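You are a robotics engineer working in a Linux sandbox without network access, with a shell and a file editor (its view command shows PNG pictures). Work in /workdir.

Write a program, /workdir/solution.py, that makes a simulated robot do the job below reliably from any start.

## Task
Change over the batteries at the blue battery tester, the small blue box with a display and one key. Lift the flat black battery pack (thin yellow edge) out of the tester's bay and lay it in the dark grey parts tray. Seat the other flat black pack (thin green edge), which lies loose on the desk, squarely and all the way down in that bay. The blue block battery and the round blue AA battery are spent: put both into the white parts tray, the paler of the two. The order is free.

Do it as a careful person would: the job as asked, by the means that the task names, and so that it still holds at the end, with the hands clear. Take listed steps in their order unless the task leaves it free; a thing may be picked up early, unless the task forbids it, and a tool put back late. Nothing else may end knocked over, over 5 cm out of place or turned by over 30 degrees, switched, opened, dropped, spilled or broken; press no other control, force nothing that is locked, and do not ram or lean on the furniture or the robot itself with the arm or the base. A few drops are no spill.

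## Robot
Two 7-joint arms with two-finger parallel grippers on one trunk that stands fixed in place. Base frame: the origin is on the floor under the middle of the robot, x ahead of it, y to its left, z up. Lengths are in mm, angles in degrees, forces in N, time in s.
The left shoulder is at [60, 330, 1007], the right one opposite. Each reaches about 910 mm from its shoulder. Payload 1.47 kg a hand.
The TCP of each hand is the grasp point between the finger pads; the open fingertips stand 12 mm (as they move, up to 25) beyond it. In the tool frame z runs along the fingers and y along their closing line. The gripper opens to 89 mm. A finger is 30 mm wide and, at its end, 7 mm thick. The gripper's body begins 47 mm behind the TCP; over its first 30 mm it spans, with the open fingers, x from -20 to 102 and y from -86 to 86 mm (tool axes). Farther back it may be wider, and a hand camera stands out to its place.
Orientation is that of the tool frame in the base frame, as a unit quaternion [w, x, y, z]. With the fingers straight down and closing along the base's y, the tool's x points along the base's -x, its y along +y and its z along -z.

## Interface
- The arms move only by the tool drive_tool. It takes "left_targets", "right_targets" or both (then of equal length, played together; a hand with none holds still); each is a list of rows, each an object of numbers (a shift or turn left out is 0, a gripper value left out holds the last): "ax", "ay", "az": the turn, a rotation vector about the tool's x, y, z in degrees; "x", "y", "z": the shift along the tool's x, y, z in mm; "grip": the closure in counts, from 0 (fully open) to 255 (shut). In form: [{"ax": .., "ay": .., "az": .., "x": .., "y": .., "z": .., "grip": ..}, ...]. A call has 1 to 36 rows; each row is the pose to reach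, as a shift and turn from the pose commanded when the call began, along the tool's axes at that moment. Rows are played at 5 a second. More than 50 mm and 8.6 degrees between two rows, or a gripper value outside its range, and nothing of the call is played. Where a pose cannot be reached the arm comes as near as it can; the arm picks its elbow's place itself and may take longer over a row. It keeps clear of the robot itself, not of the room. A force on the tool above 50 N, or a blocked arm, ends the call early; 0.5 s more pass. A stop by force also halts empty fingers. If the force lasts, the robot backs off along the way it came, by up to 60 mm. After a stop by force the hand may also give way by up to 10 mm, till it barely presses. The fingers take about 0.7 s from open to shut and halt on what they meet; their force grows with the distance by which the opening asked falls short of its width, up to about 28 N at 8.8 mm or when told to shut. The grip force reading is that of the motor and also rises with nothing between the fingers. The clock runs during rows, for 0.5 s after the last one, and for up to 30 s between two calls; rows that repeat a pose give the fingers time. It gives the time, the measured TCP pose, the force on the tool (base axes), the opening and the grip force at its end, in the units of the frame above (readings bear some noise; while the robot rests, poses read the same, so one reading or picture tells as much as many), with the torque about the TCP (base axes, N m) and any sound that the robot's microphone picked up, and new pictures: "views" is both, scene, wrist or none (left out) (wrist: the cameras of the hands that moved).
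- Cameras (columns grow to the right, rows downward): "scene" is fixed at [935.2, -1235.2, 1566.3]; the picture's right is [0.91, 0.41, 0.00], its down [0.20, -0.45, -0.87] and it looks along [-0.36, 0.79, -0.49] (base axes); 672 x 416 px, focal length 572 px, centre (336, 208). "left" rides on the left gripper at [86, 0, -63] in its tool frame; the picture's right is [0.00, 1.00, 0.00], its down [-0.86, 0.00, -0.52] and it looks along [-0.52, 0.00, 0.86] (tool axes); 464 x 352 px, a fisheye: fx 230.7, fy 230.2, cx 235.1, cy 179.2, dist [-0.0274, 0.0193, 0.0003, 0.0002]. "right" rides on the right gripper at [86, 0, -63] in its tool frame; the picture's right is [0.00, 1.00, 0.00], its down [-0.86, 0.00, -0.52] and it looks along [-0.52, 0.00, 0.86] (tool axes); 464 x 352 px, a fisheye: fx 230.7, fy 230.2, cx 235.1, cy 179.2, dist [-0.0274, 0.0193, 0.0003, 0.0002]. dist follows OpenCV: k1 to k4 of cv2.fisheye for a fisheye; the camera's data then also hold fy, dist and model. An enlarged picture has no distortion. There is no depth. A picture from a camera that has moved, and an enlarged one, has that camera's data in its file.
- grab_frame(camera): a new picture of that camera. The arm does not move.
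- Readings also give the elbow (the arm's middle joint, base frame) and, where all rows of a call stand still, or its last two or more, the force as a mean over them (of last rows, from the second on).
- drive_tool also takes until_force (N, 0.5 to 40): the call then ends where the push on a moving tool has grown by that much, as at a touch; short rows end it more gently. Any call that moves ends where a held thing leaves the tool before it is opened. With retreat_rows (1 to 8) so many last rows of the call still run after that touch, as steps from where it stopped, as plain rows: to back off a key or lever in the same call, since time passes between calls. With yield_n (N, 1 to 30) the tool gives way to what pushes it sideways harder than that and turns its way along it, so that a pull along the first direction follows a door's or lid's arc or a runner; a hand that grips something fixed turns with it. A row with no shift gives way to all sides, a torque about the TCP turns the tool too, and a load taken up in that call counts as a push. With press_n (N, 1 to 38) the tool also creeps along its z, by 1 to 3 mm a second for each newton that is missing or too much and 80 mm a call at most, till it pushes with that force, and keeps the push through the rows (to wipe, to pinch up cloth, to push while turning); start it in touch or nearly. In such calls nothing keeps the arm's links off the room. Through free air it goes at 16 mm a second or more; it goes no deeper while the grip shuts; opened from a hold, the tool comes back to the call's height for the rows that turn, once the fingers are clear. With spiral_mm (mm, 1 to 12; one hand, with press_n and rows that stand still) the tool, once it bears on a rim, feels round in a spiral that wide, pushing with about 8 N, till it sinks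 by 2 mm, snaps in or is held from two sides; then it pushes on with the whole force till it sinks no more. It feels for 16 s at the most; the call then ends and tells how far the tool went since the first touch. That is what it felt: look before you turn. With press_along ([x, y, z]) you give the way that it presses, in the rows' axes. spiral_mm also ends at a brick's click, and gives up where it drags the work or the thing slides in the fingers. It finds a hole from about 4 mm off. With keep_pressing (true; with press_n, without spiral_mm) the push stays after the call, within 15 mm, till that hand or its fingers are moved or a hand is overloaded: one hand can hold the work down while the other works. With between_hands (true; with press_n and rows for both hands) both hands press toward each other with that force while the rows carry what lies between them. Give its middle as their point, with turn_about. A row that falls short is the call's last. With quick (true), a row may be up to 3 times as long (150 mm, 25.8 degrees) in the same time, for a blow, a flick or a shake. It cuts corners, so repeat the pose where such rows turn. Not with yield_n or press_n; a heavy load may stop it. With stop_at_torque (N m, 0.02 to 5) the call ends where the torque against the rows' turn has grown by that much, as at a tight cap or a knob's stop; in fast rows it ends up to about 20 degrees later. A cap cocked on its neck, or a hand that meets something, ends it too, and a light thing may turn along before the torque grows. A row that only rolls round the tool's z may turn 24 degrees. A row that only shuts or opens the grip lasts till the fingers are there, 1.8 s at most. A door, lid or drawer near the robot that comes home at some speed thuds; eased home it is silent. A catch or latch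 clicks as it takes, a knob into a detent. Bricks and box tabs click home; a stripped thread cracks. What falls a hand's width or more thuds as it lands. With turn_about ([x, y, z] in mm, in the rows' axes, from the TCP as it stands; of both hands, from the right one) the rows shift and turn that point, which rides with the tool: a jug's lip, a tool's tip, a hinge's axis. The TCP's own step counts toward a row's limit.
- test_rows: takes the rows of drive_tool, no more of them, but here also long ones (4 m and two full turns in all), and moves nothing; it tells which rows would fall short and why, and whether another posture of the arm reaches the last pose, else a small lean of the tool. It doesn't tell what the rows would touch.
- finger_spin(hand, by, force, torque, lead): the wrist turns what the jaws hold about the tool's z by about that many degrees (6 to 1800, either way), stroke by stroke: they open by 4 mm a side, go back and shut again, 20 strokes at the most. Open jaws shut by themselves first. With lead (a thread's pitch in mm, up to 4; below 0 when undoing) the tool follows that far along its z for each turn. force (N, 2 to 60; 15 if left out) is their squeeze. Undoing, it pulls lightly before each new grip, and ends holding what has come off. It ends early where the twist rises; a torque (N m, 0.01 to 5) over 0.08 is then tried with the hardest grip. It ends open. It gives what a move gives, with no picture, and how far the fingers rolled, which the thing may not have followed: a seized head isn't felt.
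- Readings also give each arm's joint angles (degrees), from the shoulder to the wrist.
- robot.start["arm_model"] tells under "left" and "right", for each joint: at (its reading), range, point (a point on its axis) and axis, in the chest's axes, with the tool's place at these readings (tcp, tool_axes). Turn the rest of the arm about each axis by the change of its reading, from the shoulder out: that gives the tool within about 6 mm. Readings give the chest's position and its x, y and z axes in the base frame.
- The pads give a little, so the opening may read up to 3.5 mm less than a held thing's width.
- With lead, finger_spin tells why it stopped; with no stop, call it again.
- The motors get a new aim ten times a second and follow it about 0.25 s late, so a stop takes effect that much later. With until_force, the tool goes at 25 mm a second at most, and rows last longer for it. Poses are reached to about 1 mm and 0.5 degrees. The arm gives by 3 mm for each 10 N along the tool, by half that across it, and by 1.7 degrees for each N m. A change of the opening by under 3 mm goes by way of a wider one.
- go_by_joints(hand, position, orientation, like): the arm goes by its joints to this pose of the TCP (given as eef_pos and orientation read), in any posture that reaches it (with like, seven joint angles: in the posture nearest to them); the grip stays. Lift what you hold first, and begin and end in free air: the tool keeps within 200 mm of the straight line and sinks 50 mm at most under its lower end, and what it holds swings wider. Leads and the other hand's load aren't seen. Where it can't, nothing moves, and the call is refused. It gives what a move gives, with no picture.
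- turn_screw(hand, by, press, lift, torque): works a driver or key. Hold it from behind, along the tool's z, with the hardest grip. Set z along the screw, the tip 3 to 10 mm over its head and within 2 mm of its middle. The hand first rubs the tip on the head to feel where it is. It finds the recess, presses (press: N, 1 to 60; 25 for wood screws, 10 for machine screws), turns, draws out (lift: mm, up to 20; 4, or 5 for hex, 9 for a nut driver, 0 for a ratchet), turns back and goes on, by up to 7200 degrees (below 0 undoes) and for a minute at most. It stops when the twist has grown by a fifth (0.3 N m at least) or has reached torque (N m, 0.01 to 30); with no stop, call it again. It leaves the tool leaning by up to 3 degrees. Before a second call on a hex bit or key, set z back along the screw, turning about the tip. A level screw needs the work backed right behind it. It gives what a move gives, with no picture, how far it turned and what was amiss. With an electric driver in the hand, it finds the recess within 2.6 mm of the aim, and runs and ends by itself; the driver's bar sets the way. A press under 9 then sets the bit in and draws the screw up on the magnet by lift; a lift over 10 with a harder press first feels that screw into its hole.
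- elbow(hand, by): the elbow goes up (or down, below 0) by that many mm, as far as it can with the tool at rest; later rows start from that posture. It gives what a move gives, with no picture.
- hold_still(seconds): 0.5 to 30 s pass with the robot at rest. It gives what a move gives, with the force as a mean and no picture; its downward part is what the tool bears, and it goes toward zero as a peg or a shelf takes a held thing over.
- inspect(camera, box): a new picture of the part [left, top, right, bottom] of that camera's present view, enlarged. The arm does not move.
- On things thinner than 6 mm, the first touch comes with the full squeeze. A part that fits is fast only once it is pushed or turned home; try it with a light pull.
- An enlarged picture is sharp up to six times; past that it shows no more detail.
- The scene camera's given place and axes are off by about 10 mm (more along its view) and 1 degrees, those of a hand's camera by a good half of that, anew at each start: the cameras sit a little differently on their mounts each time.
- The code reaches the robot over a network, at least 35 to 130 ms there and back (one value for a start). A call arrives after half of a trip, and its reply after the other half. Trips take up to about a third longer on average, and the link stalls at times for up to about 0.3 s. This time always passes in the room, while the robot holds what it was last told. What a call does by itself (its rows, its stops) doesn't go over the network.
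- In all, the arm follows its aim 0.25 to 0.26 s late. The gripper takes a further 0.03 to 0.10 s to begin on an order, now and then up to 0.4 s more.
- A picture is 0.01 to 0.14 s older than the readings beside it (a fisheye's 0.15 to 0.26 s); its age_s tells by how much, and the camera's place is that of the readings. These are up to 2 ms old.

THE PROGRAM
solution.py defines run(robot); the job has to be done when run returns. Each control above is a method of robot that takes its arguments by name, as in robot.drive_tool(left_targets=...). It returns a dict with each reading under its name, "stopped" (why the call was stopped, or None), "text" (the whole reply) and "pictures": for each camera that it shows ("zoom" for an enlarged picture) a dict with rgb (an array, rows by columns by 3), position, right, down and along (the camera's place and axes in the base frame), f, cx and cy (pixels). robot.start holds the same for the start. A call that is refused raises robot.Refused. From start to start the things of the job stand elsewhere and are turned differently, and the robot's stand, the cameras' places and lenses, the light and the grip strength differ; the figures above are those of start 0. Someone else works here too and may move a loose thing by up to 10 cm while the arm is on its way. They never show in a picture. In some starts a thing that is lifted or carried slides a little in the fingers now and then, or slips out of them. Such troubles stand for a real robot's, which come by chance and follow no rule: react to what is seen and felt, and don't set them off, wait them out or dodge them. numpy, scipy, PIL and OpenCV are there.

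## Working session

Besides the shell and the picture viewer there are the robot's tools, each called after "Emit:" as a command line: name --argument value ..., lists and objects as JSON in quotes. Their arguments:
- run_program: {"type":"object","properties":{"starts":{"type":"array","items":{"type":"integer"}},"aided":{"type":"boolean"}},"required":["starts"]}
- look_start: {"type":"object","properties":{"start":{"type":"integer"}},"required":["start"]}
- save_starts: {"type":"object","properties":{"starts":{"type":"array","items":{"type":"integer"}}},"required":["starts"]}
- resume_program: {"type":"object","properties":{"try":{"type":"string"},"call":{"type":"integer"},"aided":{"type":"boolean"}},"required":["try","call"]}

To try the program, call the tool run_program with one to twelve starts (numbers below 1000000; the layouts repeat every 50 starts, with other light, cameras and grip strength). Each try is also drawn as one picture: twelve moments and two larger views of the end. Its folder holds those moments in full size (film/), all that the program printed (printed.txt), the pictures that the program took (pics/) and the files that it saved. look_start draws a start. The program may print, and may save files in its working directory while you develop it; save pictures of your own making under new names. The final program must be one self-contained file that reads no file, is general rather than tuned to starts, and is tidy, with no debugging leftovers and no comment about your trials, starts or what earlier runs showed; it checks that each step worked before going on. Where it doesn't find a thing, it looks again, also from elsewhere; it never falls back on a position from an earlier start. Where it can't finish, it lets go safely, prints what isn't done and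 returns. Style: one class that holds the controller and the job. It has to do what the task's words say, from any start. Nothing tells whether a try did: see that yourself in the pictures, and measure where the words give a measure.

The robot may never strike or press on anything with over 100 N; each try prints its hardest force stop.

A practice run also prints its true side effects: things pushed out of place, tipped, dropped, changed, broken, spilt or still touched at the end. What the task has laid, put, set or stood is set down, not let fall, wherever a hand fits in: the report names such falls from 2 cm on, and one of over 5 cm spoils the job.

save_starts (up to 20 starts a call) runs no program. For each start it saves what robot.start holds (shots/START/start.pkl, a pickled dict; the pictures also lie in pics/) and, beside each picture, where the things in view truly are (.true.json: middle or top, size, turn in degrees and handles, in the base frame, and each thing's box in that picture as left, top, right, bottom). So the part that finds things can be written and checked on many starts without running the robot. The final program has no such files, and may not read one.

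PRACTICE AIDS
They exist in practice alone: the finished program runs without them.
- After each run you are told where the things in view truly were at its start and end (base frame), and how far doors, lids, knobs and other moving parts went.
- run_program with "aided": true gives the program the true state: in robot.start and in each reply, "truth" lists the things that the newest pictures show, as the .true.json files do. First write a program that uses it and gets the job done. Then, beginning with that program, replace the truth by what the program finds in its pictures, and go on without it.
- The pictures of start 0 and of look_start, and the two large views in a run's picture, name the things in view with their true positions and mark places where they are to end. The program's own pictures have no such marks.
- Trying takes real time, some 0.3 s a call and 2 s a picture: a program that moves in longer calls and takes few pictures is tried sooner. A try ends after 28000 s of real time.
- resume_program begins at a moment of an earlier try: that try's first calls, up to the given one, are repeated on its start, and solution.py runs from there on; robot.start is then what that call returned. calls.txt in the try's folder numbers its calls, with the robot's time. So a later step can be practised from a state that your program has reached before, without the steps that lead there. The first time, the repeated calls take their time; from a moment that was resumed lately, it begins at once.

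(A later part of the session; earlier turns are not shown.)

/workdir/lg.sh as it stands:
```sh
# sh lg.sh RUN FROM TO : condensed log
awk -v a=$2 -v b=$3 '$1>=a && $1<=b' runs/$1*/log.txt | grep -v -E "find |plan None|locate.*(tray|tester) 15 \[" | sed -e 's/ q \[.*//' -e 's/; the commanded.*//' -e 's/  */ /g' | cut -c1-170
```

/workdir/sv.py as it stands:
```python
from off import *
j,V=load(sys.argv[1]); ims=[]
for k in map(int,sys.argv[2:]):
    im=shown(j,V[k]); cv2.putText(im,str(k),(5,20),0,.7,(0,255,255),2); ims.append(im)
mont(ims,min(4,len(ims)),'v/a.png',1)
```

```bash
cd /workdir && sh lg.sh 014_start201 84 125; echo; sh lg.sh 014_start207 108 260 | grep -v "is_home\|transfer\|recover"
```

```text
 84 113.3 STAGED DROP block battery [520.3 160.4 800.3]
 85 115.1 -> transfer raised RuntimeError('staged drop')
 85 115.1 recover
 91 121.9 locate #26 l block battery 15 NO 
 92 121.9 locate #27 l white tray 20 [472.2 122.4 766. ] yaw 72.4 tilt 0.0 true [473.0, 123.0, 751.0] yaw -107.0 tilt None z None 
 95 124.5 locate #28 l block battery 15 [543.6 162.1 767.5] yaw 25.6 tilt 0.0 true [543.0, 159.0, 768.0] yaw -92.0 tilt 67 z [750.0, 785.0] 
 96 124.5 locate #29 l block battery 20 [544.9 159. 767.5] yaw -2.2 tilt 0.0 true [543.0, 159.0, 768.0] yaw -92.0 tilt 67 z [750.0, 785.0] 
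 96 124.5 is_home block battery False 
 96 124.5 transfer block battery
 96 124.5 plan right turn 0 lean 3 -> [477.4 140.9 768.5] yaw -16.9 tilt 0.0 
101 133.7 locate #30 r block battery 15 [537.9 160.1 767.5] yaw -1.4 tilt 0.0 true [543.0, 159.0, 768.0] yaw -92.0 tilt 67 z [750.0, 785.0] 
101 133.7 -> transfer raised RuntimeError('it is no longer where it was')
101 133.7 recover
105 138.3 locate #31 r block battery 15 [545.6 160.4 767.5] yaw -4.0 tilt 0.0 true [543.0, 159.0, 768.0] yaw -92.0 tilt 67 z [750.0, 785.0] 
106 138.3 locate #32 r white tray 20 [472.5 123.8 766. ] yaw 72.5 tilt 0.0 true [473.0, 123.0, 751.0] yaw -107.0 tilt None z None 
109 141.2 locate #33 r AA battery 15 [637.5 85.5 764.3] yaw 17.1 tilt 0.0 true [636.0, 84.0, 757.0] yaw 17.0 tilt 0 z [750.0, 764.0] 
109 141.2 locate #33 r block battery 15 [545.3 159.6 767.5] yaw -0.0 tilt 0.0 true [543.0, 159.0, 768.0] yaw -92.0 tilt 67 z [750.0, 785.0] 
110 141.2 locate #34 r block battery 20 [545. 159.1 767.5] yaw 0.3 tilt 0.0 true [543.0, 159.0, 768.0] yaw -92.0 tilt 67 z [750.0, 785.0] 
110 141.2 is_home block battery False 
110 141.2 transfer block battery
110 141.2 plan right turn 0 lean 3 -> [477.2 141.8 768.5] yaw -16.5 tilt 0.0 
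114 146.0 locate #35 r block battery 15 [537.9 160.2 767.5] yaw -2.8 tilt 0.0 true [543.0, 159.0, 768.0] yaw -92.0 tilt 67 z [750.0, 785.0] 
114 146.0 -> transfer raised RuntimeError('it is no longer where it was')
114 146.0 recover
118 150.4 locate #36 r block battery 15 [545.9 160.4 767.5] yaw -3.0 tilt 0.0 true [543.0, 159.0, 768.0] yaw -92.0 tilt 67 z [750.0, 785.0] 
119 150.4 locate #37 r white tray 20 [472.8 123.9 766. ] yaw 72.7 tilt 0.0 true [473.0, 123.0, 751.0] yaw -107.0 tilt None z None 
122 153.2 locate #38 r AA battery 15 [637.6 85.5 764.3] yaw 17.1 tilt 0.0 true [636.0, 84.0, 757.0] yaw 17.0 tilt 0 z [750.0, 764.0] 
122 153.2 locate #38 r block battery 15 [545.2 159.7 767.5] yaw 0.0 tilt 0.0 true [543.0, 159.0, 768.0] yaw -92.0 tilt 67 z [750.0, 785.0] 
123 153.2 locate #39 r block battery 20 [545.1 159.2 767.5] yaw 0.4 tilt 0.0 true [543.0, 159.0, 768.0] yaw -92.0 tilt 67 z [750.0, 785.0] 
123 153.2 is_home block battery False 
123 153.2 transfer block battery
123 153.2 plan right turn 0 lean 3 -> [477.2 141.8 768.5] yaw -16.6 tilt 0.0 

113 155.8 locate #31 l block battery 15 [633.7 276.6 767.8] yaw -57.9 tilt 0.0 true [632.0, 280.0, 768.0] yaw -152.0 tilt 64 z [750.0, 787.0] 
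114 155.8 locate #32 l white tray 20 [585.8 316.9 766.3] yaw 29.8 tilt 0.0 true [586.0, 317.0, 751.0] yaw -150.0 tilt None z None 
117 158.4 locate #33 l block battery 15 [633. 277.3 767.8] yaw -58.7 tilt 0.0 true [632.0, 280.0, 768.0] yaw -152.0 tilt 64 z [750.0, 787.0] 
118 158.4 locate #34 l block battery 20 [632.6 276.9 767.8] yaw -60.6 tilt 0.0 true [632.0, 280.0, 768.0] yaw -152.0 tilt 64 z [750.0, 787.0] 
118 158.4 plan left turn 0 lean 0 -> [602.7 327.8 768.8] yaw -60.1 tilt 0.0 
122 163.2 locate #35 l block battery 15 [629. 288. 767.8] yaw -64.5 tilt 0.0 true [632.0, 280.0, 768.0] yaw -152.0 tilt 64 z [750.0, 787.0] 
126 167.7 locate #36 l block battery 15 [634. 277. 767.8] yaw -60.9 tilt 0.0 true [632.0, 280.0, 768.0] yaw -152.0 tilt 64 z [750.0, 787.0] 
127 167.7 locate #37 l white tray 20 [586.1 317. 766.3] yaw 29.5 tilt 0.0 true [586.0, 317.0, 751.0] yaw -150.0 tilt None z None 
130 170.3 locate #38 l block battery 15 [632.7 277.1 767.8] yaw -59.1 tilt 0.0 true [632.0, 280.0, 768.0] yaw -152.0 tilt 64 z [750.0, 787.0] 
131 170.3 locate #39 l block battery 20 [632.3 276.9 767.8] yaw -59.4 tilt 0.0 true [632.0, 280.0, 768.0] yaw -152.0 tilt 64 z [750.0, 787.0] 
131 170.3 plan left turn 0 lean 0 -> [602.6 327.4 768.8] yaw -60.9 tilt 0.0 
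135 175.1 locate #40 l block battery 15 [628.8 288.1 767.8] yaw -64.0 tilt 0.0 true [632.0, 280.0, 768.0] yaw -152.0 tilt 64 z [750.0, 787.0] 
139 179.6 locate #41 l block battery 15 [633.9 276.8 767.8] yaw -61.0 tilt 0.0 true [632.0, 280.0, 768.0] yaw -152.0 tilt 64 z [750.0, 787.0] 
140 179.6 locate #42 l white tray 20 [586. 317. 766.3] yaw 29.8 tilt 0.0 true [586.0, 317.0, 751.0] yaw -150.0 tilt None z None 
143 182.9 locate #43 l block battery 15 [632.8 277.1 767.8] yaw -58.6 tilt 0.0 true [632.0, 280.0, 768.0] yaw -152.0 tilt 64 z [750.0, 787.0] 
144 182.9 locate #44 l block battery 20 [632.5 277. 767.8] yaw -60.2 tilt 0.0 true [632.0, 280.0, 768.0] yaw -152.0 tilt 64 z [750.0, 787.0] 
144 182.9 plan left turn 0 lean 0 -> [602.3 328.1 768.8] yaw -60.0 tilt 0.0 
148 188.5 locate #45 l block battery 15 [628.8 288. 767.8] yaw -64.5 tilt 0.0 true [632.0, 280.0, 768.0] yaw -152.0 tilt 64 z [750.0, 787.0] 
152 193.1 locate #46 l block battery 15 [633.8 276.7 767.8] yaw -57.7 tilt 0.0 true [632.0, 280.0, 768.0] yaw -152.0 tilt 64 z [750.0, 787.0] 
153 193.1 locate #47 l white tray 20 [586.1 317. 766.3] yaw 29.6 tilt 0.0 true [586.0, 317.0, 751.0] yaw -150.0 tilt None z None 
156 195.7 locate #48 l block battery 15 [632.8 277.2 767.8] yaw -58.4 tilt 0.0 true [632.0, 280.0, 768.0] yaw -152.0 tilt 64 z [750.0, 787.0] 
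157 195.7 locate #49 l block battery 20 [632.5 277. 767.8] yaw -60.5 tilt 0.0 true [632.0, 280.0, 768.0] yaw -152.0 tilt 64 z [750.0, 787.0] 
157 195.7 plan left turn 0 lean 0 -> [602.7 327.4 768.8] yaw -60.4 tilt 0.0 
161 200.6 locate #50 l block battery 15 [628.9 288. 767.8] yaw -64.3 tilt 0.0 true [632.0, 280.0, 768.0] yaw -152.0 tilt 64 z [750.0, 787.0] 
165 205.2 locate #51 l block battery 15 [633.8 276.8 767.8] yaw -58.0 tilt 0.0 true [632.0, 280.0, 768.0] yaw -152.0 tilt 64 z [750.0, 787.0] 
166 205.2 locate #52 l white tray 20 [586.1 317. 766.3] yaw 29.6 tilt 0.0 true [586.0, 317.0, 751.0] yaw -150.0 tilt None z None 
169 207.7 locate #53 l block battery 15 [632.8 277.1 767.8] yaw -58.5 tilt 0.0 true [632.0, 280.0, 768.0] yaw -152.0 tilt 64 z [750.0, 787.0] 
170 207.7 locate #54 l block battery 20 [632.6 276.9 767.8] yaw -59.9 tilt 0.0 true [632.0, 280.0, 768.0] yaw -152.0 tilt 64 z [750.0, 787.0] 
170 207.7 bring_home AA battery
173 211.0 locate #55 l block battery 15 [633.8 277.3 767.8] yaw -61.4 tilt 0.0 true [632.0, 280.0, 768.0] yaw -152.0 tilt 64 z [750.0, 787.0] 
174 211.0 locate #56 l white tray 20 [586.9 317.2 766.3] yaw 30.5 tilt 0.0 true [586.0, 317.0, 751.0] yaw -150.0 tilt None z None 
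177 214.8 locate #57 l green pack 15 [587.6 26.5 756.2] yaw 4.7 tilt 0.0 true [588.0, 27.0, 753.0] yaw -85.0 tilt 0 z [750.0, 757.0] 
177 214.8 locate #57 l AA battery 15 [694.4 75.9 764.6] yaw 143.7 tilt 0.0 true [695.0, 75.0, 757.0] yaw 143.0 tilt 0 z [750.0, 764.0] 
178 214.8 locate #58 l AA battery 20 [694.3 75.6 764.6] yaw 144.9 tilt 0.0 true [695.0, 75.0, 757.0] yaw 143.0 tilt 0 z [750.0, 764.0] 
178 214.8 plan left turn 180 lean 0 -> [606.7 328.9 765.6] yaw 120.5 tilt 0.0 
182 220.3 locate #59 l AA battery 15 [691. 77.9 764.6] yaw 144.4 tilt 0.0 true [695.0, 75.0, 757.0] yaw 143.0 tilt 0 z [750.0, 764.0] 
182 220.3 pick AA battery
184 225.6 lower 40.3 touched False F [0.6, -0.5, -0.4] z 776.2 
186 228.4 pick AA battery w 14.0 top 764.6 depth 13.5 F [0.5, 0.3, 0.1]
188 233.7 carry w 14.0
189 235.2 STAGED DROP AA battery [618.7 294.9 796.6]
196 244.8 locate #60 l block battery 15 NO 
196 244.8 locate #60 l AA battery 15 [606.8 290.8 764.6] yaw 122.8 tilt 0.0 true [607.0, 290.0, 757.0] yaw 123.0 tilt 51 z [747.0, 767.0] 
197 244.8 locate #61 l white tray 20 [576.9 354.1 766.3] yaw 30.2 tilt 0.0 true [577.0, 354.0, 751.0] yaw -149.0 tilt None z None 
200 247.3 locate #62 l block battery 15 [630.9 290.5 767.8] yaw 28.3 tilt 0.0 true [635.0, 305.0, 759.0] yaw -154.0 tilt 90 z [750.0, 767.0] 
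200 247.3 locate #62 l AA battery 15 NO 
200 247.3 locate #62 l AA battery 120 NO 
203 251.3 locate #63 l block battery 15 [635.7 303.9 767.8] yaw 115.4 tilt 0.0 true [635.0, 305.0, 759.0] yaw -154.0 tilt 90 z [750.0, 767.0] 
203 251.3 locate #63 l AA battery 15 [606.8 291. 764.6] yaw 122.8 tilt 0.0 true [607.0, 290.0, 757.0] yaw 123.0 tilt 51 z [747.0, 767.0] 
204 251.3 locate #64 l AA battery 20 [606.7 290. 764.6] yaw 122.4 tilt 0.0 true [607.0, 290.0, 757.0] yaw 123.0 tilt 51 z [747.0, 767.0] 
204 251.3 detour AA battery
204 251.3 -> detour raised RuntimeError('no grip takes it to its place')
207 255.6 locate #65 l block battery 15 [636.1 303.3 767.8] yaw 115.0 tilt 0.0 true [635.0, 305.0, 759.0] yaw -154.0 tilt 90 z [750.0, 767.0] 
207 255.6 locate #65 l AA battery 15 [602.2 297.8 764.6] yaw -57.2 tilt 0.0 true [607.0, 290.0, 757.0] yaw 123.0 tilt 51 z [747.0, 767.0] 
208 255.6 locate #66 l white tray 20 [577.4 353.3 766.3] yaw 30.6 tilt 0.0 true [577.0, 354.0, 751.0] yaw -149.0 tilt None z None 
211 258.2 locate #67 l block battery 15 [635.7 303.7 767.8] yaw 114.7 tilt 0.0 true [635.0, 305.0, 759.0] yaw -154.0 tilt 90 z [750.0, 767.0] 
211 258.2 locate #67 l AA battery 15 [606.3 291.2 764.6] yaw 122.8 tilt 0.0 true [607.0, 290.0, 757.0] yaw 123.0 tilt 51 z [747.0, 767.0] 
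212 258.2 locate #68 l AA battery 20 [605.7 290.6 764.6] yaw 122.2 tilt 0.0 true [607.0, 290.0, 757.0] yaw 123.0 tilt 51 z [747.0, 767.0] 
212 258.2 detour AA battery
212 258.2 -> detour raised RuntimeError('no grip takes it to its place')
215 261.2 locate #69 l block battery 15 [636.3 303.6 767.8] yaw 114.7 tilt 0.0 true [635.0, 305.0, 759.0] yaw -154.0 tilt 90 z [750.0, 767.0] 
215 261.2 locate #69 l AA battery 15 [602.5 298.1 764.6] yaw -57.4 tilt 0.0 true [607.0, 290.0, 757.0] yaw 123.0 tilt 51 z [747.0, 767.0] 
216 261.2 locate #70 l white tray 20 [577.6 353.6 766.3] yaw 30.8 tilt 0.0 true [577.0, 354.0, 751.0] yaw -149.0 tilt None z None 
219 263.8 locate #71 l block battery 15 [635.9 303.6 767.8] yaw 114.5 tilt 0.0 true [635.0, 305.0, 759.0] yaw -154.0 tilt 90 z [750.0, 767.0] 
219 263.8 locate #71 l AA battery 15 [606.5 291.3 764.6] yaw 122.7 tilt 0.0 true [607.0, 290.0, 757.0] yaw 123.0 tilt 51 z [747.0, 767.0] 
220 263.8 locate #72 l AA battery 20 [606.3 290.5 764.6] yaw 123.4 tilt 0.0 true [607.0, 290.0, 757.0] yaw 123.0 tilt 51 z [747.0, 767.0] 
220 263.8 detour AA battery
220 263.8 -> detour raised RuntimeError('no grip takes it to its place')
223 266.7 locate #73 l block battery 15 [636.3 303.5 767.8] yaw 114.8 tilt 0.0 true [635.0, 305.0, 759.0] yaw -154.0 tilt 90 z [750.0, 767.0] 
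223 266.7 locate #73 l AA battery 15 [607.7 289.6 764.6] yaw 122.1 tilt 0.0 true [607.0, 290.0, 757.0] yaw 123.0 tilt 51 z [747.0, 767.0] 
224 266.7 locate #74 l white tray 20 [577.5 353.5 766.3] yaw 30.8 tilt 0.0 true [577.0, 354.0, 751.0] yaw -149.0 tilt None z None 
227 269.3 locate #75 l block battery 15 [635.8 303.8 767.8] yaw 114.6 tilt 0.0 true [635.0, 305.0, 759.0] yaw -154.0 tilt 90 z [750.0, 767.0] 
227 269.3 locate #75 l AA battery 15 [606.2 291.7 764.6] yaw 123.1 tilt 0.0 true [607.0, 290.0, 757.0] yaw 123.0 tilt 51 z [747.0, 767.0] 
228 269.3 locate #76 l AA battery 20 [600.5 299.5 764.6] yaw -58.0 tilt 0.0 true [607.0, 290.0, 757.0] yaw 123.0 tilt 51 z [747.0, 767.0] 
228 269.3 detour AA battery
231 273.2 plan left turn 90 lean 0 -> [580.2 249.7 764.6] yaw -100.0 tilt 0.0 
231 273.2 plan left turn 180 lean 0 -> [597. 366.1 765.6] yaw 120.6 tilt 0.0 
231 273.2 detour left turn 90 lean 0 -> [580.2 249.7 764.6] yaw -100.0 tilt 0.0 
235 278.5 locate #78 l AA battery 15 [600.8 298.2 764.6] yaw -53.8 tilt 0.0 true [607.0, 290.0, 757.0] yaw 123.0 tilt 51 z [747.0, 767.0] 
235 278.5 pick AA battery
237 282.5 lower 42.0 touched True F [-1.0, -0.6, -0.1] z 785.7 
237 282.5 -> pick raised RuntimeError('the fingers met something beside it')
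242 287.7 locate #79 l block battery 15 [636.4 303.4 767.8] yaw 115.7 tilt 0.0 true [635.0, 306.0, 759.0] yaw -154.0 tilt 90 z [750.0, 767.0] 
242 287.7 locate #79 l AA battery 15 [597.6 294.6 764.6] yaw -57.5 tilt 0.0 true [602.0, 286.0, 757.0] yaw 123.0 tilt 97 z [749.0, 765.0] 
243 287.7 locate #80 l white tray 20 [577.3 353.3 766.3] yaw 30.9 tilt 0.0 true [577.0, 354.0, 751.0] yaw -149.0 tilt None z None 
246 290.2 locate #81 l block battery 15 [636.2 304.1 767.8] yaw 116.5 tilt 0.0 true [635.0, 306.0, 759.0] yaw -154.0 tilt 90 z [750.0, 767.0] 
246 290.2 locate #81 l AA battery 15 [602. 288.4 764.6] yaw 122.9 tilt 0.0 true [602.0, 286.0, 757.0] yaw 123.0 tilt 97 z [749.0, 765.0] 
247 290.2 locate #82 l AA battery 20 [601.7 287.6 764.6] yaw 122.8 tilt 0.0 true [602.0, 286.0, 757.0] yaw 123.0 tilt 97 z [749.0, 765.0] 
247 290.2 plan left turn 180 lean 0 -> [596.9 366.1 765.6] yaw 120.2 tilt 0.0 
251 295.2 locate #83 l AA battery 15 [599.3 291.7 764.6] yaw 123.9 tilt 0.0 true [602.0, 286.0, 757.0] yaw 123.0 tilt 97 z [749.0, 765.0] 
251 295.2 pick AA battery
253 298.9 lower 41.2 touched True F [0.1, -0.5, -0.3] z 784.7 
253 298.9 -> pick raised RuntimeError('the fingers met something beside it')
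258 304.6 locate #84 l block battery 15 [636.7 303.8 767.8] yaw 116.0 tilt 0.0 true [635.0, 306.0, 759.0] yaw -154.0 tilt 90 z [750.0, 767.0] 
258 304.6 locate #84 l AA battery 15 [603.6 286.6 764.6] yaw 123.8 tilt 0.0 true [602.0, 286.0, 757.0] yaw 123.0 tilt 97 z [749.0, 765.0] 
259 304.6 locate #85 l white tray 20 [577.6 353.6 766.3] yaw 30.7 tilt 0.0 true [577.0, 354.0, 751.0] yaw -149.0 tilt None z None 
```

```bash
cd /workdir && sh lg.sh 014_start212 95 160 | grep -v "is_home\|transfer\|recover\|white tray 20"; echo; sh lg.sh 014_start212 270 345 | grep -v "is_home\|transfer\|recover" | tail -32
```

```text
 96 119.6 pick block battery w 26.4 top 767.6 depth 13.8 F [-0.1, 0.2, 0.1]
 98 123.7 carry w 26.4
 99 124.9 STAGED DROP block battery [598.1 275.9 798.7]
106 133.5 locate #31 l block battery 15 NO 
110 136.0 locate #33 l block battery 15 NO 
110 136.0 locate #33 l block battery 120 NO 
113 139.8 locate #34 l block battery 15 NO 
113 139.8 locate #34 l block battery 120 [594.9 253. 767.6] yaw -63.1 tilt 0.0 true [593.0, 255.0, 763.0] yaw -131.0 tilt 90 z [750.0, 776.0] 
114 139.8 locate #35 l block battery 20 [594.9 252.6 767.6] yaw -59.6 tilt 0.0 true [593.0, 255.0, 763.0] yaw -131.0 tilt 90 z [750.0, 776.0] 
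114 139.8 detour block battery
114 139.8 -> detour raised RuntimeError('no grip takes it to its place')
117 143.8 locate #36 l block battery 15 [596.2 253.8 767.6] yaw -46.5 tilt 0.0 true [593.0, 255.0, 763.0] yaw -131.0 tilt 90 z [750.0, 776.0] 
122 149.0 locate #38 r block battery 15 [594.7 252.2 767.6] yaw -31.4 tilt 0.0 true [593.0, 255.0, 763.0] yaw -131.0 tilt 90 z [750.0, 776.0] 
123 149.0 locate #39 r block battery 20 [594.5 251.6 767.6] yaw -34.6 tilt 0.0 true [593.0, 255.0, 763.0] yaw -131.0 tilt 90 z [750.0, 776.0] 
123 149.0 detour block battery
126 152.1 plan left turn 90 lean 0 -> [597.3 225.8 767.6] yaw -100.0 tilt 0.0 
126 152.1 plan left turn 0 lean 0 -> [612.9 310.1 768.6] yaw -20.2 tilt 0.0 
126 152.1 detour left turn 90 lean 0 -> [597.3 225.8 767.6] yaw -100.0 tilt 0.0 
131 159.1 locate #41 l block battery 15 [594.9 251.2 767.6] yaw -46.6 tilt 0.0 true [593.0, 255.0, 763.0] yaw -131.0 tilt 90 z [750.0, 776.0] 
135 163.6 locate #42 l block battery 15 [595.9 254. 767.6] yaw -46.9 tilt 0.0 true [593.0, 255.0, 763.0] yaw -131.0 tilt 90 z [750.0, 776.0] 
140 168.8 locate #44 r block battery 15 [594.3 252.1 767.6] yaw -64.5 tilt 0.0 true [593.0, 255.0, 763.0] yaw -131.0 tilt 90 z [750.0, 776.0] 
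141 168.8 locate #45 r block battery 20 [594.3 251.7 767.6] yaw -34.6 tilt 0.0 true [593.0, 255.0, 763.0] yaw -131.0 tilt 90 z [750.0, 776.0] 
141 168.8 detour block battery
144 171.9 plan left turn 90 lean 0 -> [597.2 225.9 767.6] yaw -100.0 tilt 0.0 
144 171.9 plan left turn 0 lean 0 -> [612.8 310. 768.6] yaw -20.0 tilt 0.0 
144 171.9 detour left turn 90 lean 0 -> [597.2 225.9 767.6] yaw -100.0 tilt 0.0 
149 178.9 locate #47 l block battery 15 [592.6 249.7 767.6] yaw -32.4 tilt 0.0 true [593.0, 255.0, 763.0] yaw -131.0 tilt 90 z [750.0, 776.0] 
149 178.9 pick block battery
151 184.1 lower 42.0 touched False F [-0.6, -0.3, -0.6] z 774.7 
153 186.8 pick block battery w 50.1 top 767.6 depth 13.6 F [0.1, 0.3, -0.1]

273 347.9 STAGED DROP yellow pack [ 528.8 -352. 788.4]
280 359.0 locate #78 r yellow pack 15 [ 538.8 -337. 764.9] yaw 137.4 tilt 17.9 true [538.0, -337.0, 762.0] yaw 47.0 tilt 18 z [750.0, 774.0] 
281 359.0 locate #79 r grey tray 20 [ 488.2 -400. 766.1] yaw 56.6 tilt 0.0 true [489.0, -399.0, 751.0] yaw 57.0 tilt None z None 
285 365.2 locate #80 l yellow pack 15 [ 539.4 -336.2 764.6] yaw 137.2 tilt 17.3 true [538.0, -337.0, 762.0] yaw 47.0 tilt 18 z [750.0, 774.0] 
286 365.2 locate #81 l yellow pack 20 [ 539.1 -336.2 765. ] yaw 137.3 tilt 18.0 true [538.0, -337.0, 762.0] yaw 47.0 tilt 18 z [750.0, 774.0] 
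286 365.2 plan right turn 180 lean 0 -> [ 489.5 -399.2 758.1] yaw 158.7 tilt 0.0 
291 374.5 locate #82 r yellow pack 15 [ 538.7 -337.2 765.3] yaw 137.4 tilt 18.0 true [538.0, -337.0, 762.0] yaw 47.0 tilt 18 z [750.0, 774.0] 
291 374.5 pick yellow pack
293 379.8 lower 40.4 touched False F [0.2, 0.1, -0.3] z 782.8 
295 382.5 pick yellow pack w 52.8 top 765.3 depth 3.9 F [-0.6, 0.4, -0.1]
297 386.2 carry w 52.8
299 387.5 locate #83 r grey tray 12 [ 486.9 -398.9 766.1] yaw 56.7 tilt 0.0 true [489.0, -399.0, 751.0] yaw 57.0 tilt None z None 
300 391.4 lower 35.0 touched True F [0.0, 0.5, 0.5] z 776.7 held [ 489.7 -398.9 758.4] yaw 158.8 tilt 0.2 
307 399.1 locate #84 r yellow pack 15 [ 489.9 -399.9 758.4] yaw 159.0 tilt 0.0 true [490.0, -399.0, 755.0] yaw 69.0 tilt 0 z [751.0, 758.0] 
308 399.1 locate #85 r grey tray 20 [ 488.7 -400.4 766.1] yaw 56.7 tilt 0.0 true [489.0, -399.0, 751.0] yaw 57.0 tilt None z None 
309 399.1 locate #86 r yellow pack 15 [ 489.8 -399.8 758.3] yaw 159.0 tilt 0.0 true [490.0, -399.0, 755.0] yaw 69.0 tilt 0 z [751.0, 758.0] 
310 399.1 locate #87 r yellow pack 20 [ 489.6 -400. 758.6] yaw 158.9 tilt 0.0 true [490.0, -399.0, 755.0] yaw 69.0 tilt 0 z [751.0, 758.0] 
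310 399.1 bring_home green pack
315 405.1 locate #89 l tester 20 [ 720.2 -101.6 767.5] yaw -0.0 tilt 0.0 true [720.0, -101.0, 759.0] yaw -90.0 tilt 0 z [750.0, 768.0] 
318 409.2 locate #90 l green pack 15 [448.4 16. 756.1] yaw -165.2 tilt 0.0 true [448.0, 16.0, 753.0] yaw 105.0 tilt 0 z [750.0, 757.0] 
319 409.2 locate #91 l green pack 20 [448.1 15.9 756.8] yaw -165.1 tilt 0.0 true [448.0, 16.0, 753.0] yaw 105.0 tilt 0 z [750.0, 757.0] 
319 409.2 plan right turn 0 lean 9 -> [ 732.2 -101.6 770.5] yaw -0.0 tilt 0.0 
324 418.0 locate #92 r green pack 15 [448.5 15. 757.1] yaw -165.0 tilt 0.0 true [448.0, 16.0, 753.0] yaw 105.0 tilt 0 z [750.0, 757.0] 
324 418.0 pick green pack
326 423.5 lower 43.4 touched False F [0.9, 0.0, -0.4] z 774.5 
328 426.4 pick green pack w 53.2 top 757.1 depth 4.2 F [-0.1, 0.1, 0.0]
331 435.7 carry w 53.2
332 436.9 STAGED DROP green pack [677.6 -77.9 789.1]
339 446.1 locate #93 r green pack 15 NO 
340 446.1 locate #94 r tester 20 [ 719.8 -103. 767.8] yaw 0.0 tilt 0.0 true [720.0, -101.0, 759.0] yaw -90.0 tilt 0 z [750.0, 768.0] 
343 448.8 locate #95 r green pack 15 NO 
343 448.8 locate #95 r green pack 120 [634.7 -82. 757.1] yaw 3.2 tilt 0.0 true [635.0, -81.0, 753.0] yaw -88.0 tilt 180 z [750.0, 757.0] 
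```

```bash
cd /workdir && python3 sv.py 014_start212 33 35 39 47 95 96 97 98
```

```text
(no output)
```

View /workdir/v/a.png

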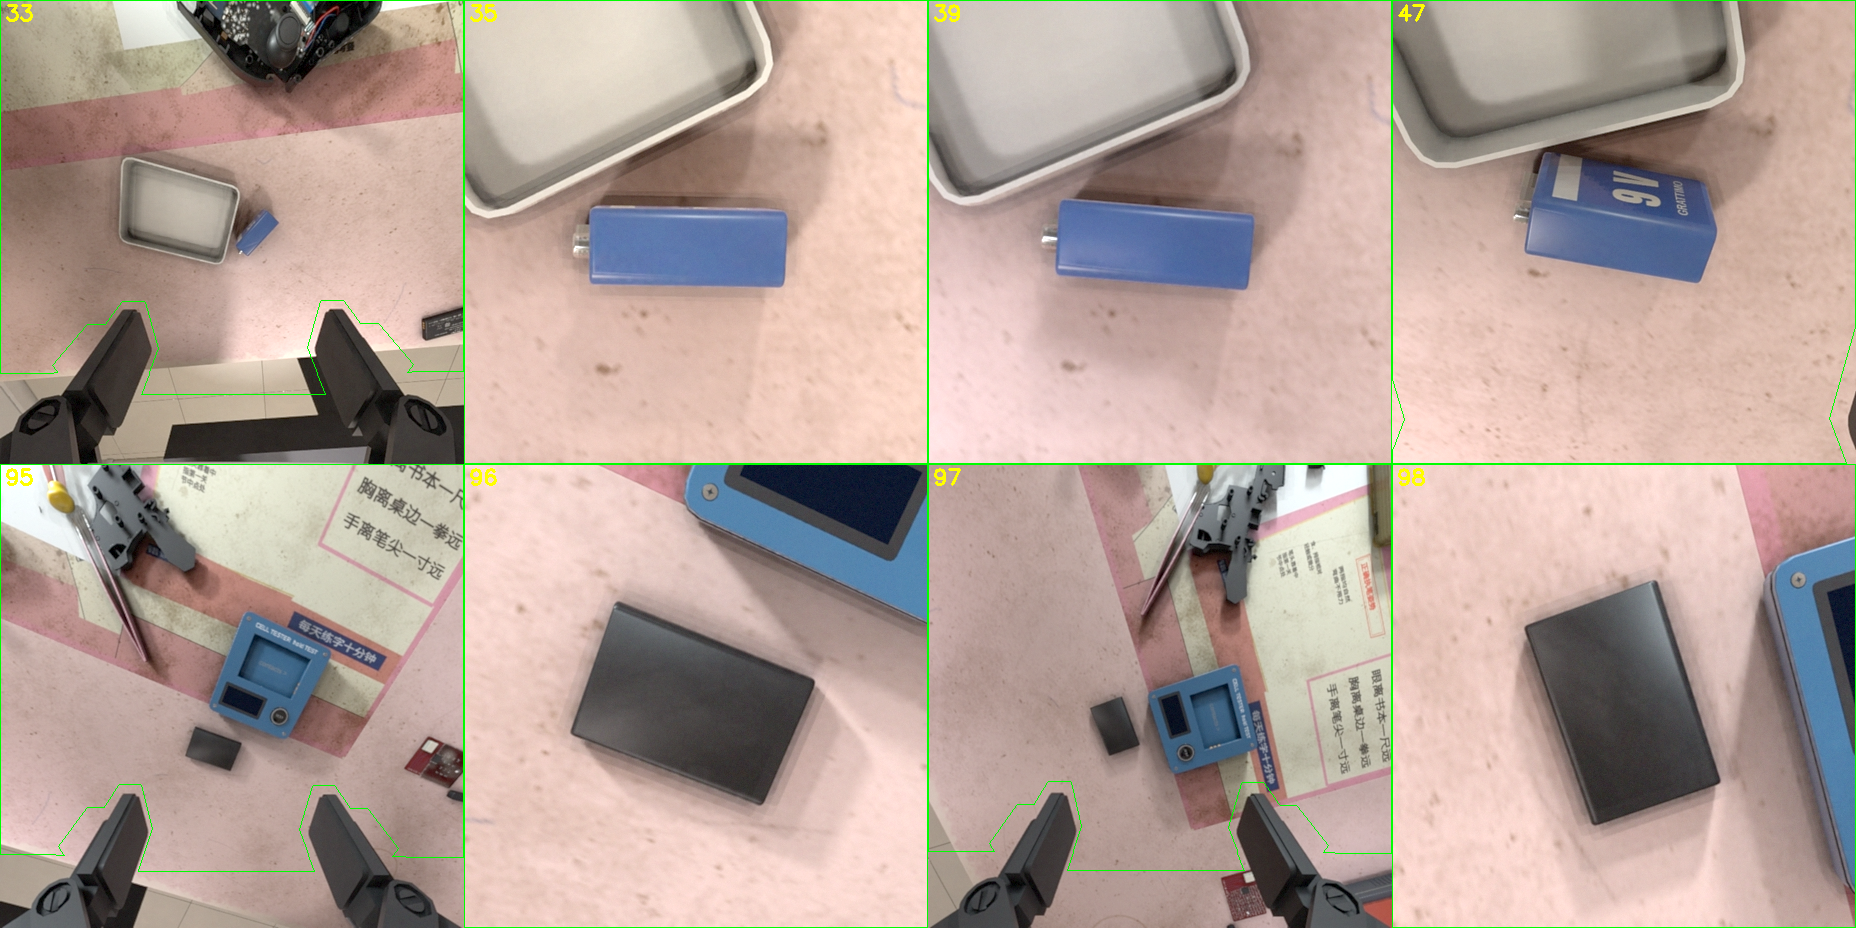

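```bash
cd /workdir && grep -n "STAGED\|raised" runs/014_start207/log.txt | tail -14 | cut -c1-120; sh lg.sh 014_start207 318 560 | grep -E "yellow|detour|plan|STAGED" | grep -v "is_home\|transfer yellow\|recover\|bring" | head -44; echo; sh lg.sh 014_start224 60 480 | grep -B3 -A1 -E "no longer|no way"  | grep -v "is_home\|recover\|bring"
```

```text
202:237  282.5     -> transfer raised RuntimeError('the fingers met something beside it')
220:253  298.9       -> pick raised RuntimeError('the fingers met something beside it')
221:253  298.9     -> transfer raised RuntimeError('the fingers met something beside it')
250:283  337.9     STAGED DROP yellow pack [ 565.3 -313.4  789.9]
251:284  339.7     -> transfer raised RuntimeError('staged drop')
274:335  414.5     -> transfer raised RuntimeError('it is no longer where it was')
303:367  454.2     STAGED DROP green pack [774.6 -95.9 789.3]
304:368  456.0     -> transfer raised RuntimeError('staged drop')
417:487  597.3     -> transfer raised RuntimeError('it is no longer where it was')
478:535  643.1     -> transfer raised RuntimeError('it is no longer where it was')
498:554  668.7     -> transfer raised RuntimeError('it is no longer where it was')
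512:564  680.8       -> detour raised RuntimeError('no grip takes it to its place')
513:564  680.8     -> transfer raised RuntimeError('no grip takes it to its place')
527:577  697.0     -> transfer raised RuntimeError('it is no longer where it was')
329 406.5 locate #105 l yellow pack 15 [ 579.7 -350.2 757.3] yaw 139.0 tilt 0.0 true [553.0, -346.0, 755.0] yaw 154.0 tilt 180 z [751.0, 758.0] 
330 406.5 locate #106 l yellow pack 20 [ 566. -352.4 757.3] yaw 53.6 tilt 0.0 true [553.0, -346.0, 755.0] yaw 154.0 tilt 180 z [751.0, 758.0] 
330 406.5 plan right turn 0 lean 0 -> [ 542.7 -336.1 758.3] yaw 37.9 tilt 0.0 
335 414.5 locate #107 r yellow pack 15 [ 573.7 -353.4 757.3] yaw 130.6 tilt 0.0 true [553.0, -346.0, 755.0] yaw 154.0 tilt 180 z [751.0, 758.0] 
339 419.1 locate #108 r yellow pack 15 [ 575. -347.3 757.3] yaw 132.2 tilt 0.0 true [553.0, -346.0, 755.0] yaw 154.0 tilt 180 z [751.0, 758.0] 
343 421.7 locate #110 r yellow pack 15 [ 574.3 -347.1 757.3] yaw 133.7 tilt 0.0 true [553.0, -346.0, 755.0] yaw 154.0 tilt 180 z [751.0, 758.0] 
344 421.7 locate #111 r yellow pack 20 NO 
347 425.9 locate #112 r yellow pack 15 [ 575.9 -348. 757.3] yaw 134.8 tilt 0.0 true [553.0, -346.0, 755.0] yaw 154.0 tilt 180 z [751.0, 758.0] 
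348 425.9 locate #113 r yellow pack 20 [ 556.5 -347.2 757.3] yaw 64.4 tilt 0.0 true [553.0, -346.0, 755.0] yaw 154.0 tilt 180 z [751.0, 758.0] 
356 434.6 plan right turn 0 lean 18 -> [ 781.3 -100. 771.3] yaw -0.2 tilt 0.0 
367 454.2 STAGED DROP green pack [774.6 -95.9 789.3]
377 463.0 plan right turn 0 lean 18 -> [781.3 -99.6 771.3] yaw 0.3 tilt 0.0 
416 509.9 plan left turn 180 lean 0 -> [593.8 363.8 768.8] yaw 120.3 tilt 0.0 
449 549.1 plan left turn 180 lean 0 -> [557.2 343.2 765.6] yaw 120.2 tilt 0.0 
477 586.8 locate #151 l yellow pack 15 NO 
481 589.7 locate #153 l yellow pack 15 [ 578.1 -348. 757.3] yaw 127.0 tilt 0.0 true [553.0, -346.0, 755.0] yaw 154.0 tilt 180 z [751.0, 758.0] 
482 589.7 locate #154 l yellow pack 20 [ 578.8 -347.5 757.3] yaw 120.5 tilt 0.0 true [553.0, -346.0, 755.0] yaw 154.0 tilt 180 z [751.0, 758.0] 
482 589.7 plan right turn 180 lean 6 -> [ 542.3 -336.1 758.3] yaw 62.0 tilt 0.0 
487 597.3 locate #155 r yellow pack 15 [ 564.8 -351.7 757.3] yaw 56.7 tilt 0.0 true [553.0, -346.0, 755.0] yaw 154.0 tilt 180 z [751.0, 758.0] 
491 602.0 locate #156 r yellow pack 15 [ 556.9 -348. 757.3] yaw 63.3 tilt 0.0 true [553.0, -346.0, 755.0] yaw 154.0 tilt 180 z [751.0, 758.0] 
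495 604.6 locate #158 r yellow pack 15 NO 
495 604.6 locate #158 r yellow pack 120 NO 
498 609.3 locate #159 r yellow pack 15 [ 556.5 -348.1 757.3] yaw 64.8 tilt 0.0 true [553.0, -346.0, 755.0] yaw 154.0 tilt 180 z [751.0, 758.0] 
499 609.3 locate #160 r yellow pack 20 [ 556.1 -347.8 757.3] yaw 63.9 tilt 0.0 true [553.0, -346.0, 755.0] yaw 154.0 tilt 180 z [751.0, 758.0] 
525 632.8 locate #173 l yellow pack 15 [ 577.9 -348.4 757.3] yaw 113.9 tilt 0.0 true [553.0, -346.0, 755.0] yaw 154.0 tilt 180 z [751.0, 758.0] 
529 635.6 locate #175 l yellow pack 15 [ 578.2 -348.9 757.3] yaw 128.9 tilt 0.0 true [553.0, -346.0, 755.0] yaw 154.0 tilt 180 z [751.0, 758.0] 
530 635.6 locate #176 l yellow pack 20 [ 564.2 -352.5 757.3] yaw 51.3 tilt 0.0 true [553.0, -346.0, 755.0] yaw 154.0 tilt 180 z [751.0, 758.0] 
530 635.6 plan right turn 0 lean 0 -> [ 542.4 -336.2 758.3] yaw 37.8 tilt 0.0 
535 643.1 locate #177 r yellow pack 15 [ 573.7 -353. 757.3] yaw 130.4 tilt 0.0 true [553.0, -346.0, 755.0] yaw 154.0 tilt 180 z [751.0, 758.0] 
539 647.7 locate #178 r yellow pack 15 [ 575.1 -347.9 757.3] yaw 129.6 tilt 0.0 true [553.0, -346.0, 755.0] yaw 154.0 tilt 180 z [751.0, 758.0] 
543 651.2 locate #180 r yellow pack 15 NO 
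543 651.2 locate #180 r yellow pack 120 NO 
546 655.9 locate #181 r yellow pack 15 NO 
546 655.9 locate #181 r yellow pack 120 NO 
549 662.0 locate #182 r yellow pack 15 [ 576.6 -348.7 757.3] yaw 134.1 tilt 0.0 true [553.0, -346.0, 755.0] yaw 154.0 tilt 180 z [751.0, 758.0] 
550 662.0 locate #183 r yellow pack 20 [ 562.7 -351.5 757.3] yaw 51.6 tilt 0.0 true [553.0, -346.0, 755.0] yaw 154.0 tilt 180 z [751.0, 758.0] 
550 662.0 plan right turn 0 lean 0 -> [ 541.3 -335.6 758.3] yaw 38.3 tilt 0.0 
554 668.7 locate #184 r yellow pack 15 [ 573.6 -353.4 757.3] yaw 130.1 tilt 0.0 true [553.0, -346.0, 755.0] yaw 154.0 tilt 180 z [751.0, 758.0] 
559 677.3 locate #185 l yellow pack 15 [ 579.9 -350.1 757.3] yaw 139.3 tilt 0.0 true [553.0, -346.0, 755.0] yaw 154.0 tilt 180 z [751.0, 758.0] 

148 193.2 transfer AA battery
148 193.2 plan left turn 0 lean 0 -> [688.8 357.3 765.3] yaw 81.3 tilt 0.0 
152 198.8 locate #45 l AA battery 15 [689.6 285.8 764.3] yaw -100.0 tilt 0.0 true [690.0, 295.0, 765.0] yaw 78.0 tilt 24 z [749.0, 782.0] 
152 198.8 -> transfer raised RuntimeError('it is no longer where it was')
--
161 206.3 transfer AA battery
161 206.3 plan left turn 0 lean 24 -> [688.7 357.3 765.3] yaw -99.1 tilt 0.0 
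165 212.1 locate #50 l AA battery 15 [690.6 297.6 764.3] yaw 78.0 tilt 0.0 true [690.0, 295.0, 765.0] yaw 78.0 tilt 24 z [749.0, 782.0] 
165 212.1 -> transfer raised RuntimeError('it is no longer where it was')
--
267 341.4 pick green pack
269 346.9 lower 42.4 touched False F [0.3, 0.5, 0.3] z 777.4 
271 349.6 pick green pack w 53.0 top 757.1 depth 3.8 F [-0.5, 1.2, -0.2]
272 351.8 -> transfer raised RuntimeError('the arm has no way there')
```

```bash
cd /workdir && python3 sv.py 014_start207 106 107 111 113 66 68 76 79
```

```text
(no output)
```

View /workdir/v/a.png

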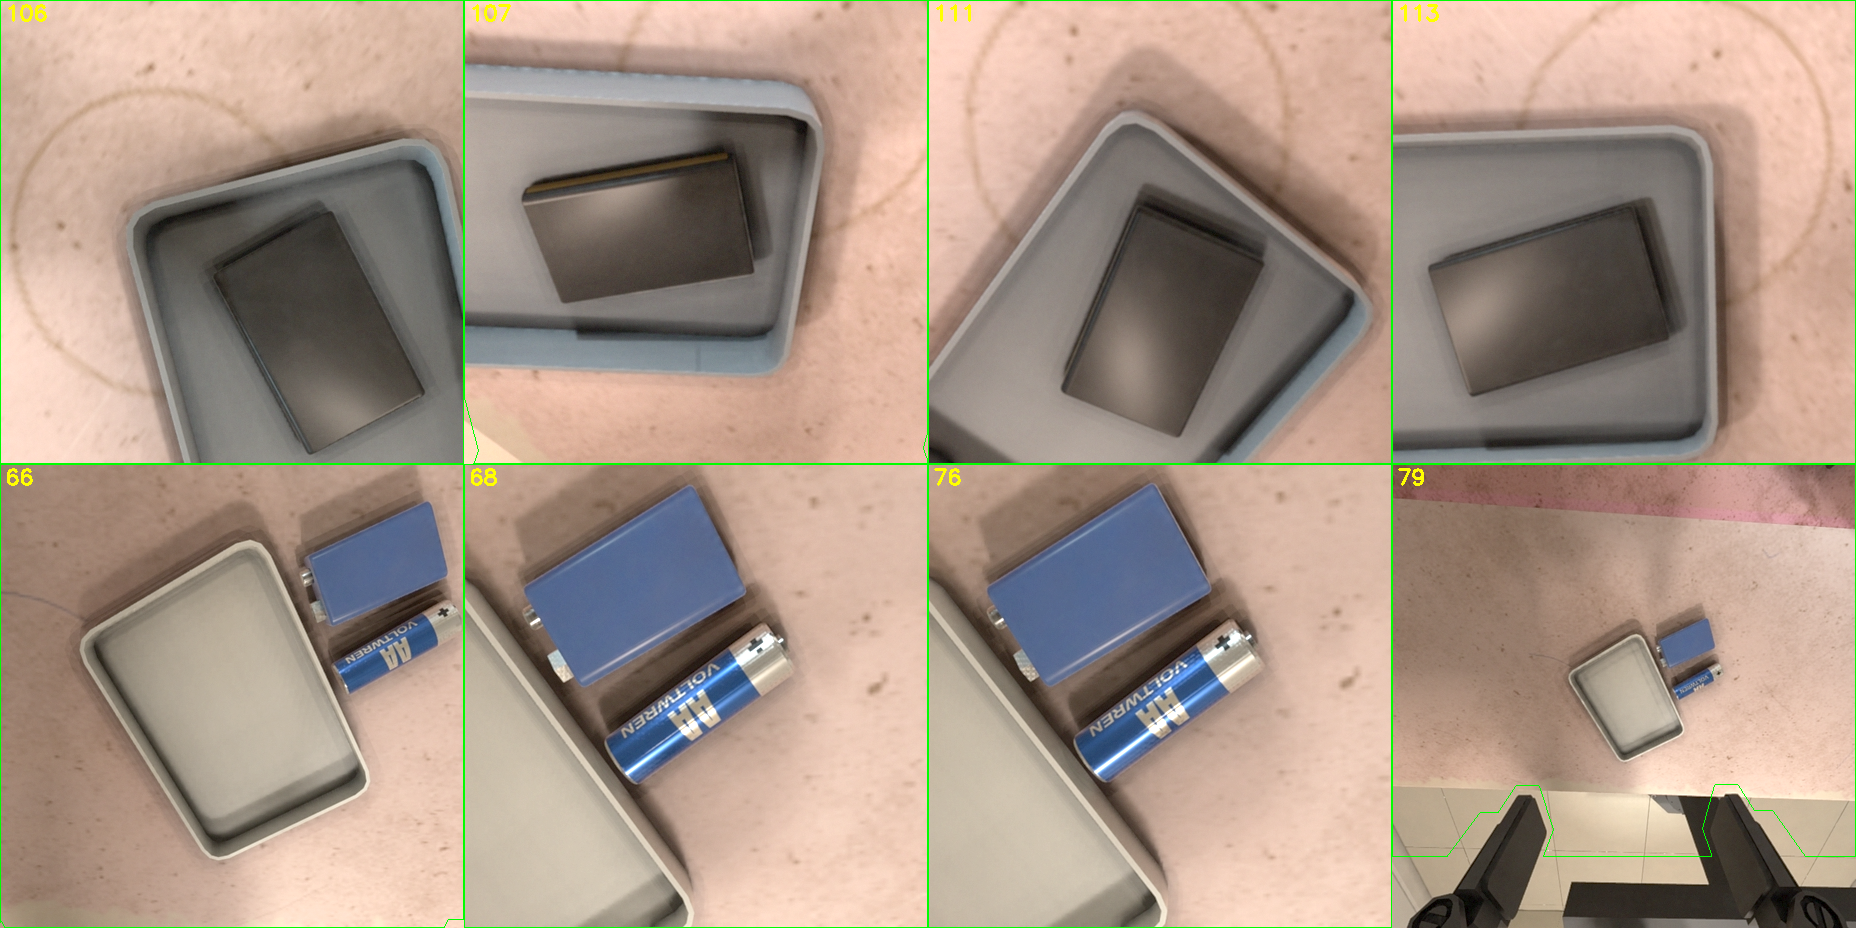

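```bash
cd /workdir && cat > t9.py <<'EOF'
import re,glob,sys
import numpy as np
for r in sorted(glob.glob(sys.argv[1])):
    L=open(r+'/log.txt').read().split('\n'); name=None; out=[]
    for i,l in enumerate(L):
        m=re.search(r'pick (\w+ \w+) w',l)
        if m: name=m.group(1); first=True
        m=re.search(r'lower .* held \[(.*?)\] yaw (\S+)',l)
        if m and name and 'see_held' not in L[i+1]:
            h=np.array(m.group(1).split(),float)
            for l2 in L[i+1:i+14]:
                m2=re.search(r'locate .* '+name+r' \d+ \[.*true \[(.*?)\]',l2)
                if m2:
                    t=np.array(m2.group(1).split(','),float); top={'b':8.75,'A':7.1}.get(name[0],3.5)
                    out.append(f'{name[0]}({np.linalg.norm(h[:2]-t[:2]):.0f},{h[2]-t[2]-top:.0f})'); break
        m=re.search(r'see_held_pack rel \[(.*?)\] \[(.*?)\]',l)
        if m and first: first=False; out.append('seat'+str(np.array((m.group(1)+','+m.group(2)).split(','),float).round().astype(int).tolist()).replace(' ',''))
        if 'left the tool' in l and 'STOP' in l: out.append('SLIP')
    print(r[5:],' '.join(out))
EOF
python3 t9.py 'runs/01[234]_*' | cut -c1-200
```

```text
012_start51 b(1,0) A(8,-0) y(2,0) seat[1,-1,16,0,0,0] g(1,1)
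012_start88 b(2,0) A(4,-0) y(0,0) y(1,-0) g(1,0) seat[0,-1,19,0,0,0] g(1,2)
012_start91 b(3,0) A(5,-0) y(1,-0) seat[0,3,17,0,0,0] g(1,0) seat[1,2,18,0,0,-1] g(1,0) seat[-1,2,19,0,0,0] g(1,0) seat[1,0,17,0,0,-1] g(1,1) g(1,0) seat[-1,1,18,0,0,-1] g(1,1) seat[0,0,19,0,0,-1] g(1
012_start96 b(3,0) SLIP A(5,-1) SLIP SLIP y(1,0) g(1,1) SLIP
013_start105 SLIP b(2,0) A(5,-0) SLIP SLIP seat[1,0,16,0,0,0] g(1,2)
013_start115 b(3,0) A(1,-0) y(0,-0) seat[2,1,18,0,0,0] g(2,2)
013_start138 b(2,-0) A(5,-0) y(1,0) y(1,-1) g(0,1) seat[-1,0,17,0,0,0] g(1,2)
013_start141 b(3,1) A(6,-0) y(1,-0) g(1,1) seat[-1,0,17,0,0,0] g(1,2)
013_start148 b(2,0) A(4,-0) y(1,1) y(1,0) g(1,1) seat[-1,-3,18,0,0,0] g(1,2)
013_start153 b(3,1) A(5,-0) y(0,0) seat[2,1,17,0,0,0] g(0,1)
013_start158 b(2,0) A(5,1) SLIP y(1,1) SLIP seat[0,-1,18,0,0,0] g(1,1)
013_start167 b(4,-0) A(6,-0) y(1,0) g(1,0) seat[0,1,17,0,0,0] g(2,2)
014_start201 A(5,-1) y(1,-0) seat[1,0,18,0,0,0] g(1,2)
014_start207 seat[1,0,18,1,2,0] g(1,3) b(3,1) A(1,0)
014_start212 b(1,-0) A(5,-0) y(0,-0)
014_start224 b(1,0) A(9,-1) SLIP g(2,1) g(2,1) g(2,1) g(0,0) SLIP seat[1,-1,18,0,0,0] g(2,2)
```

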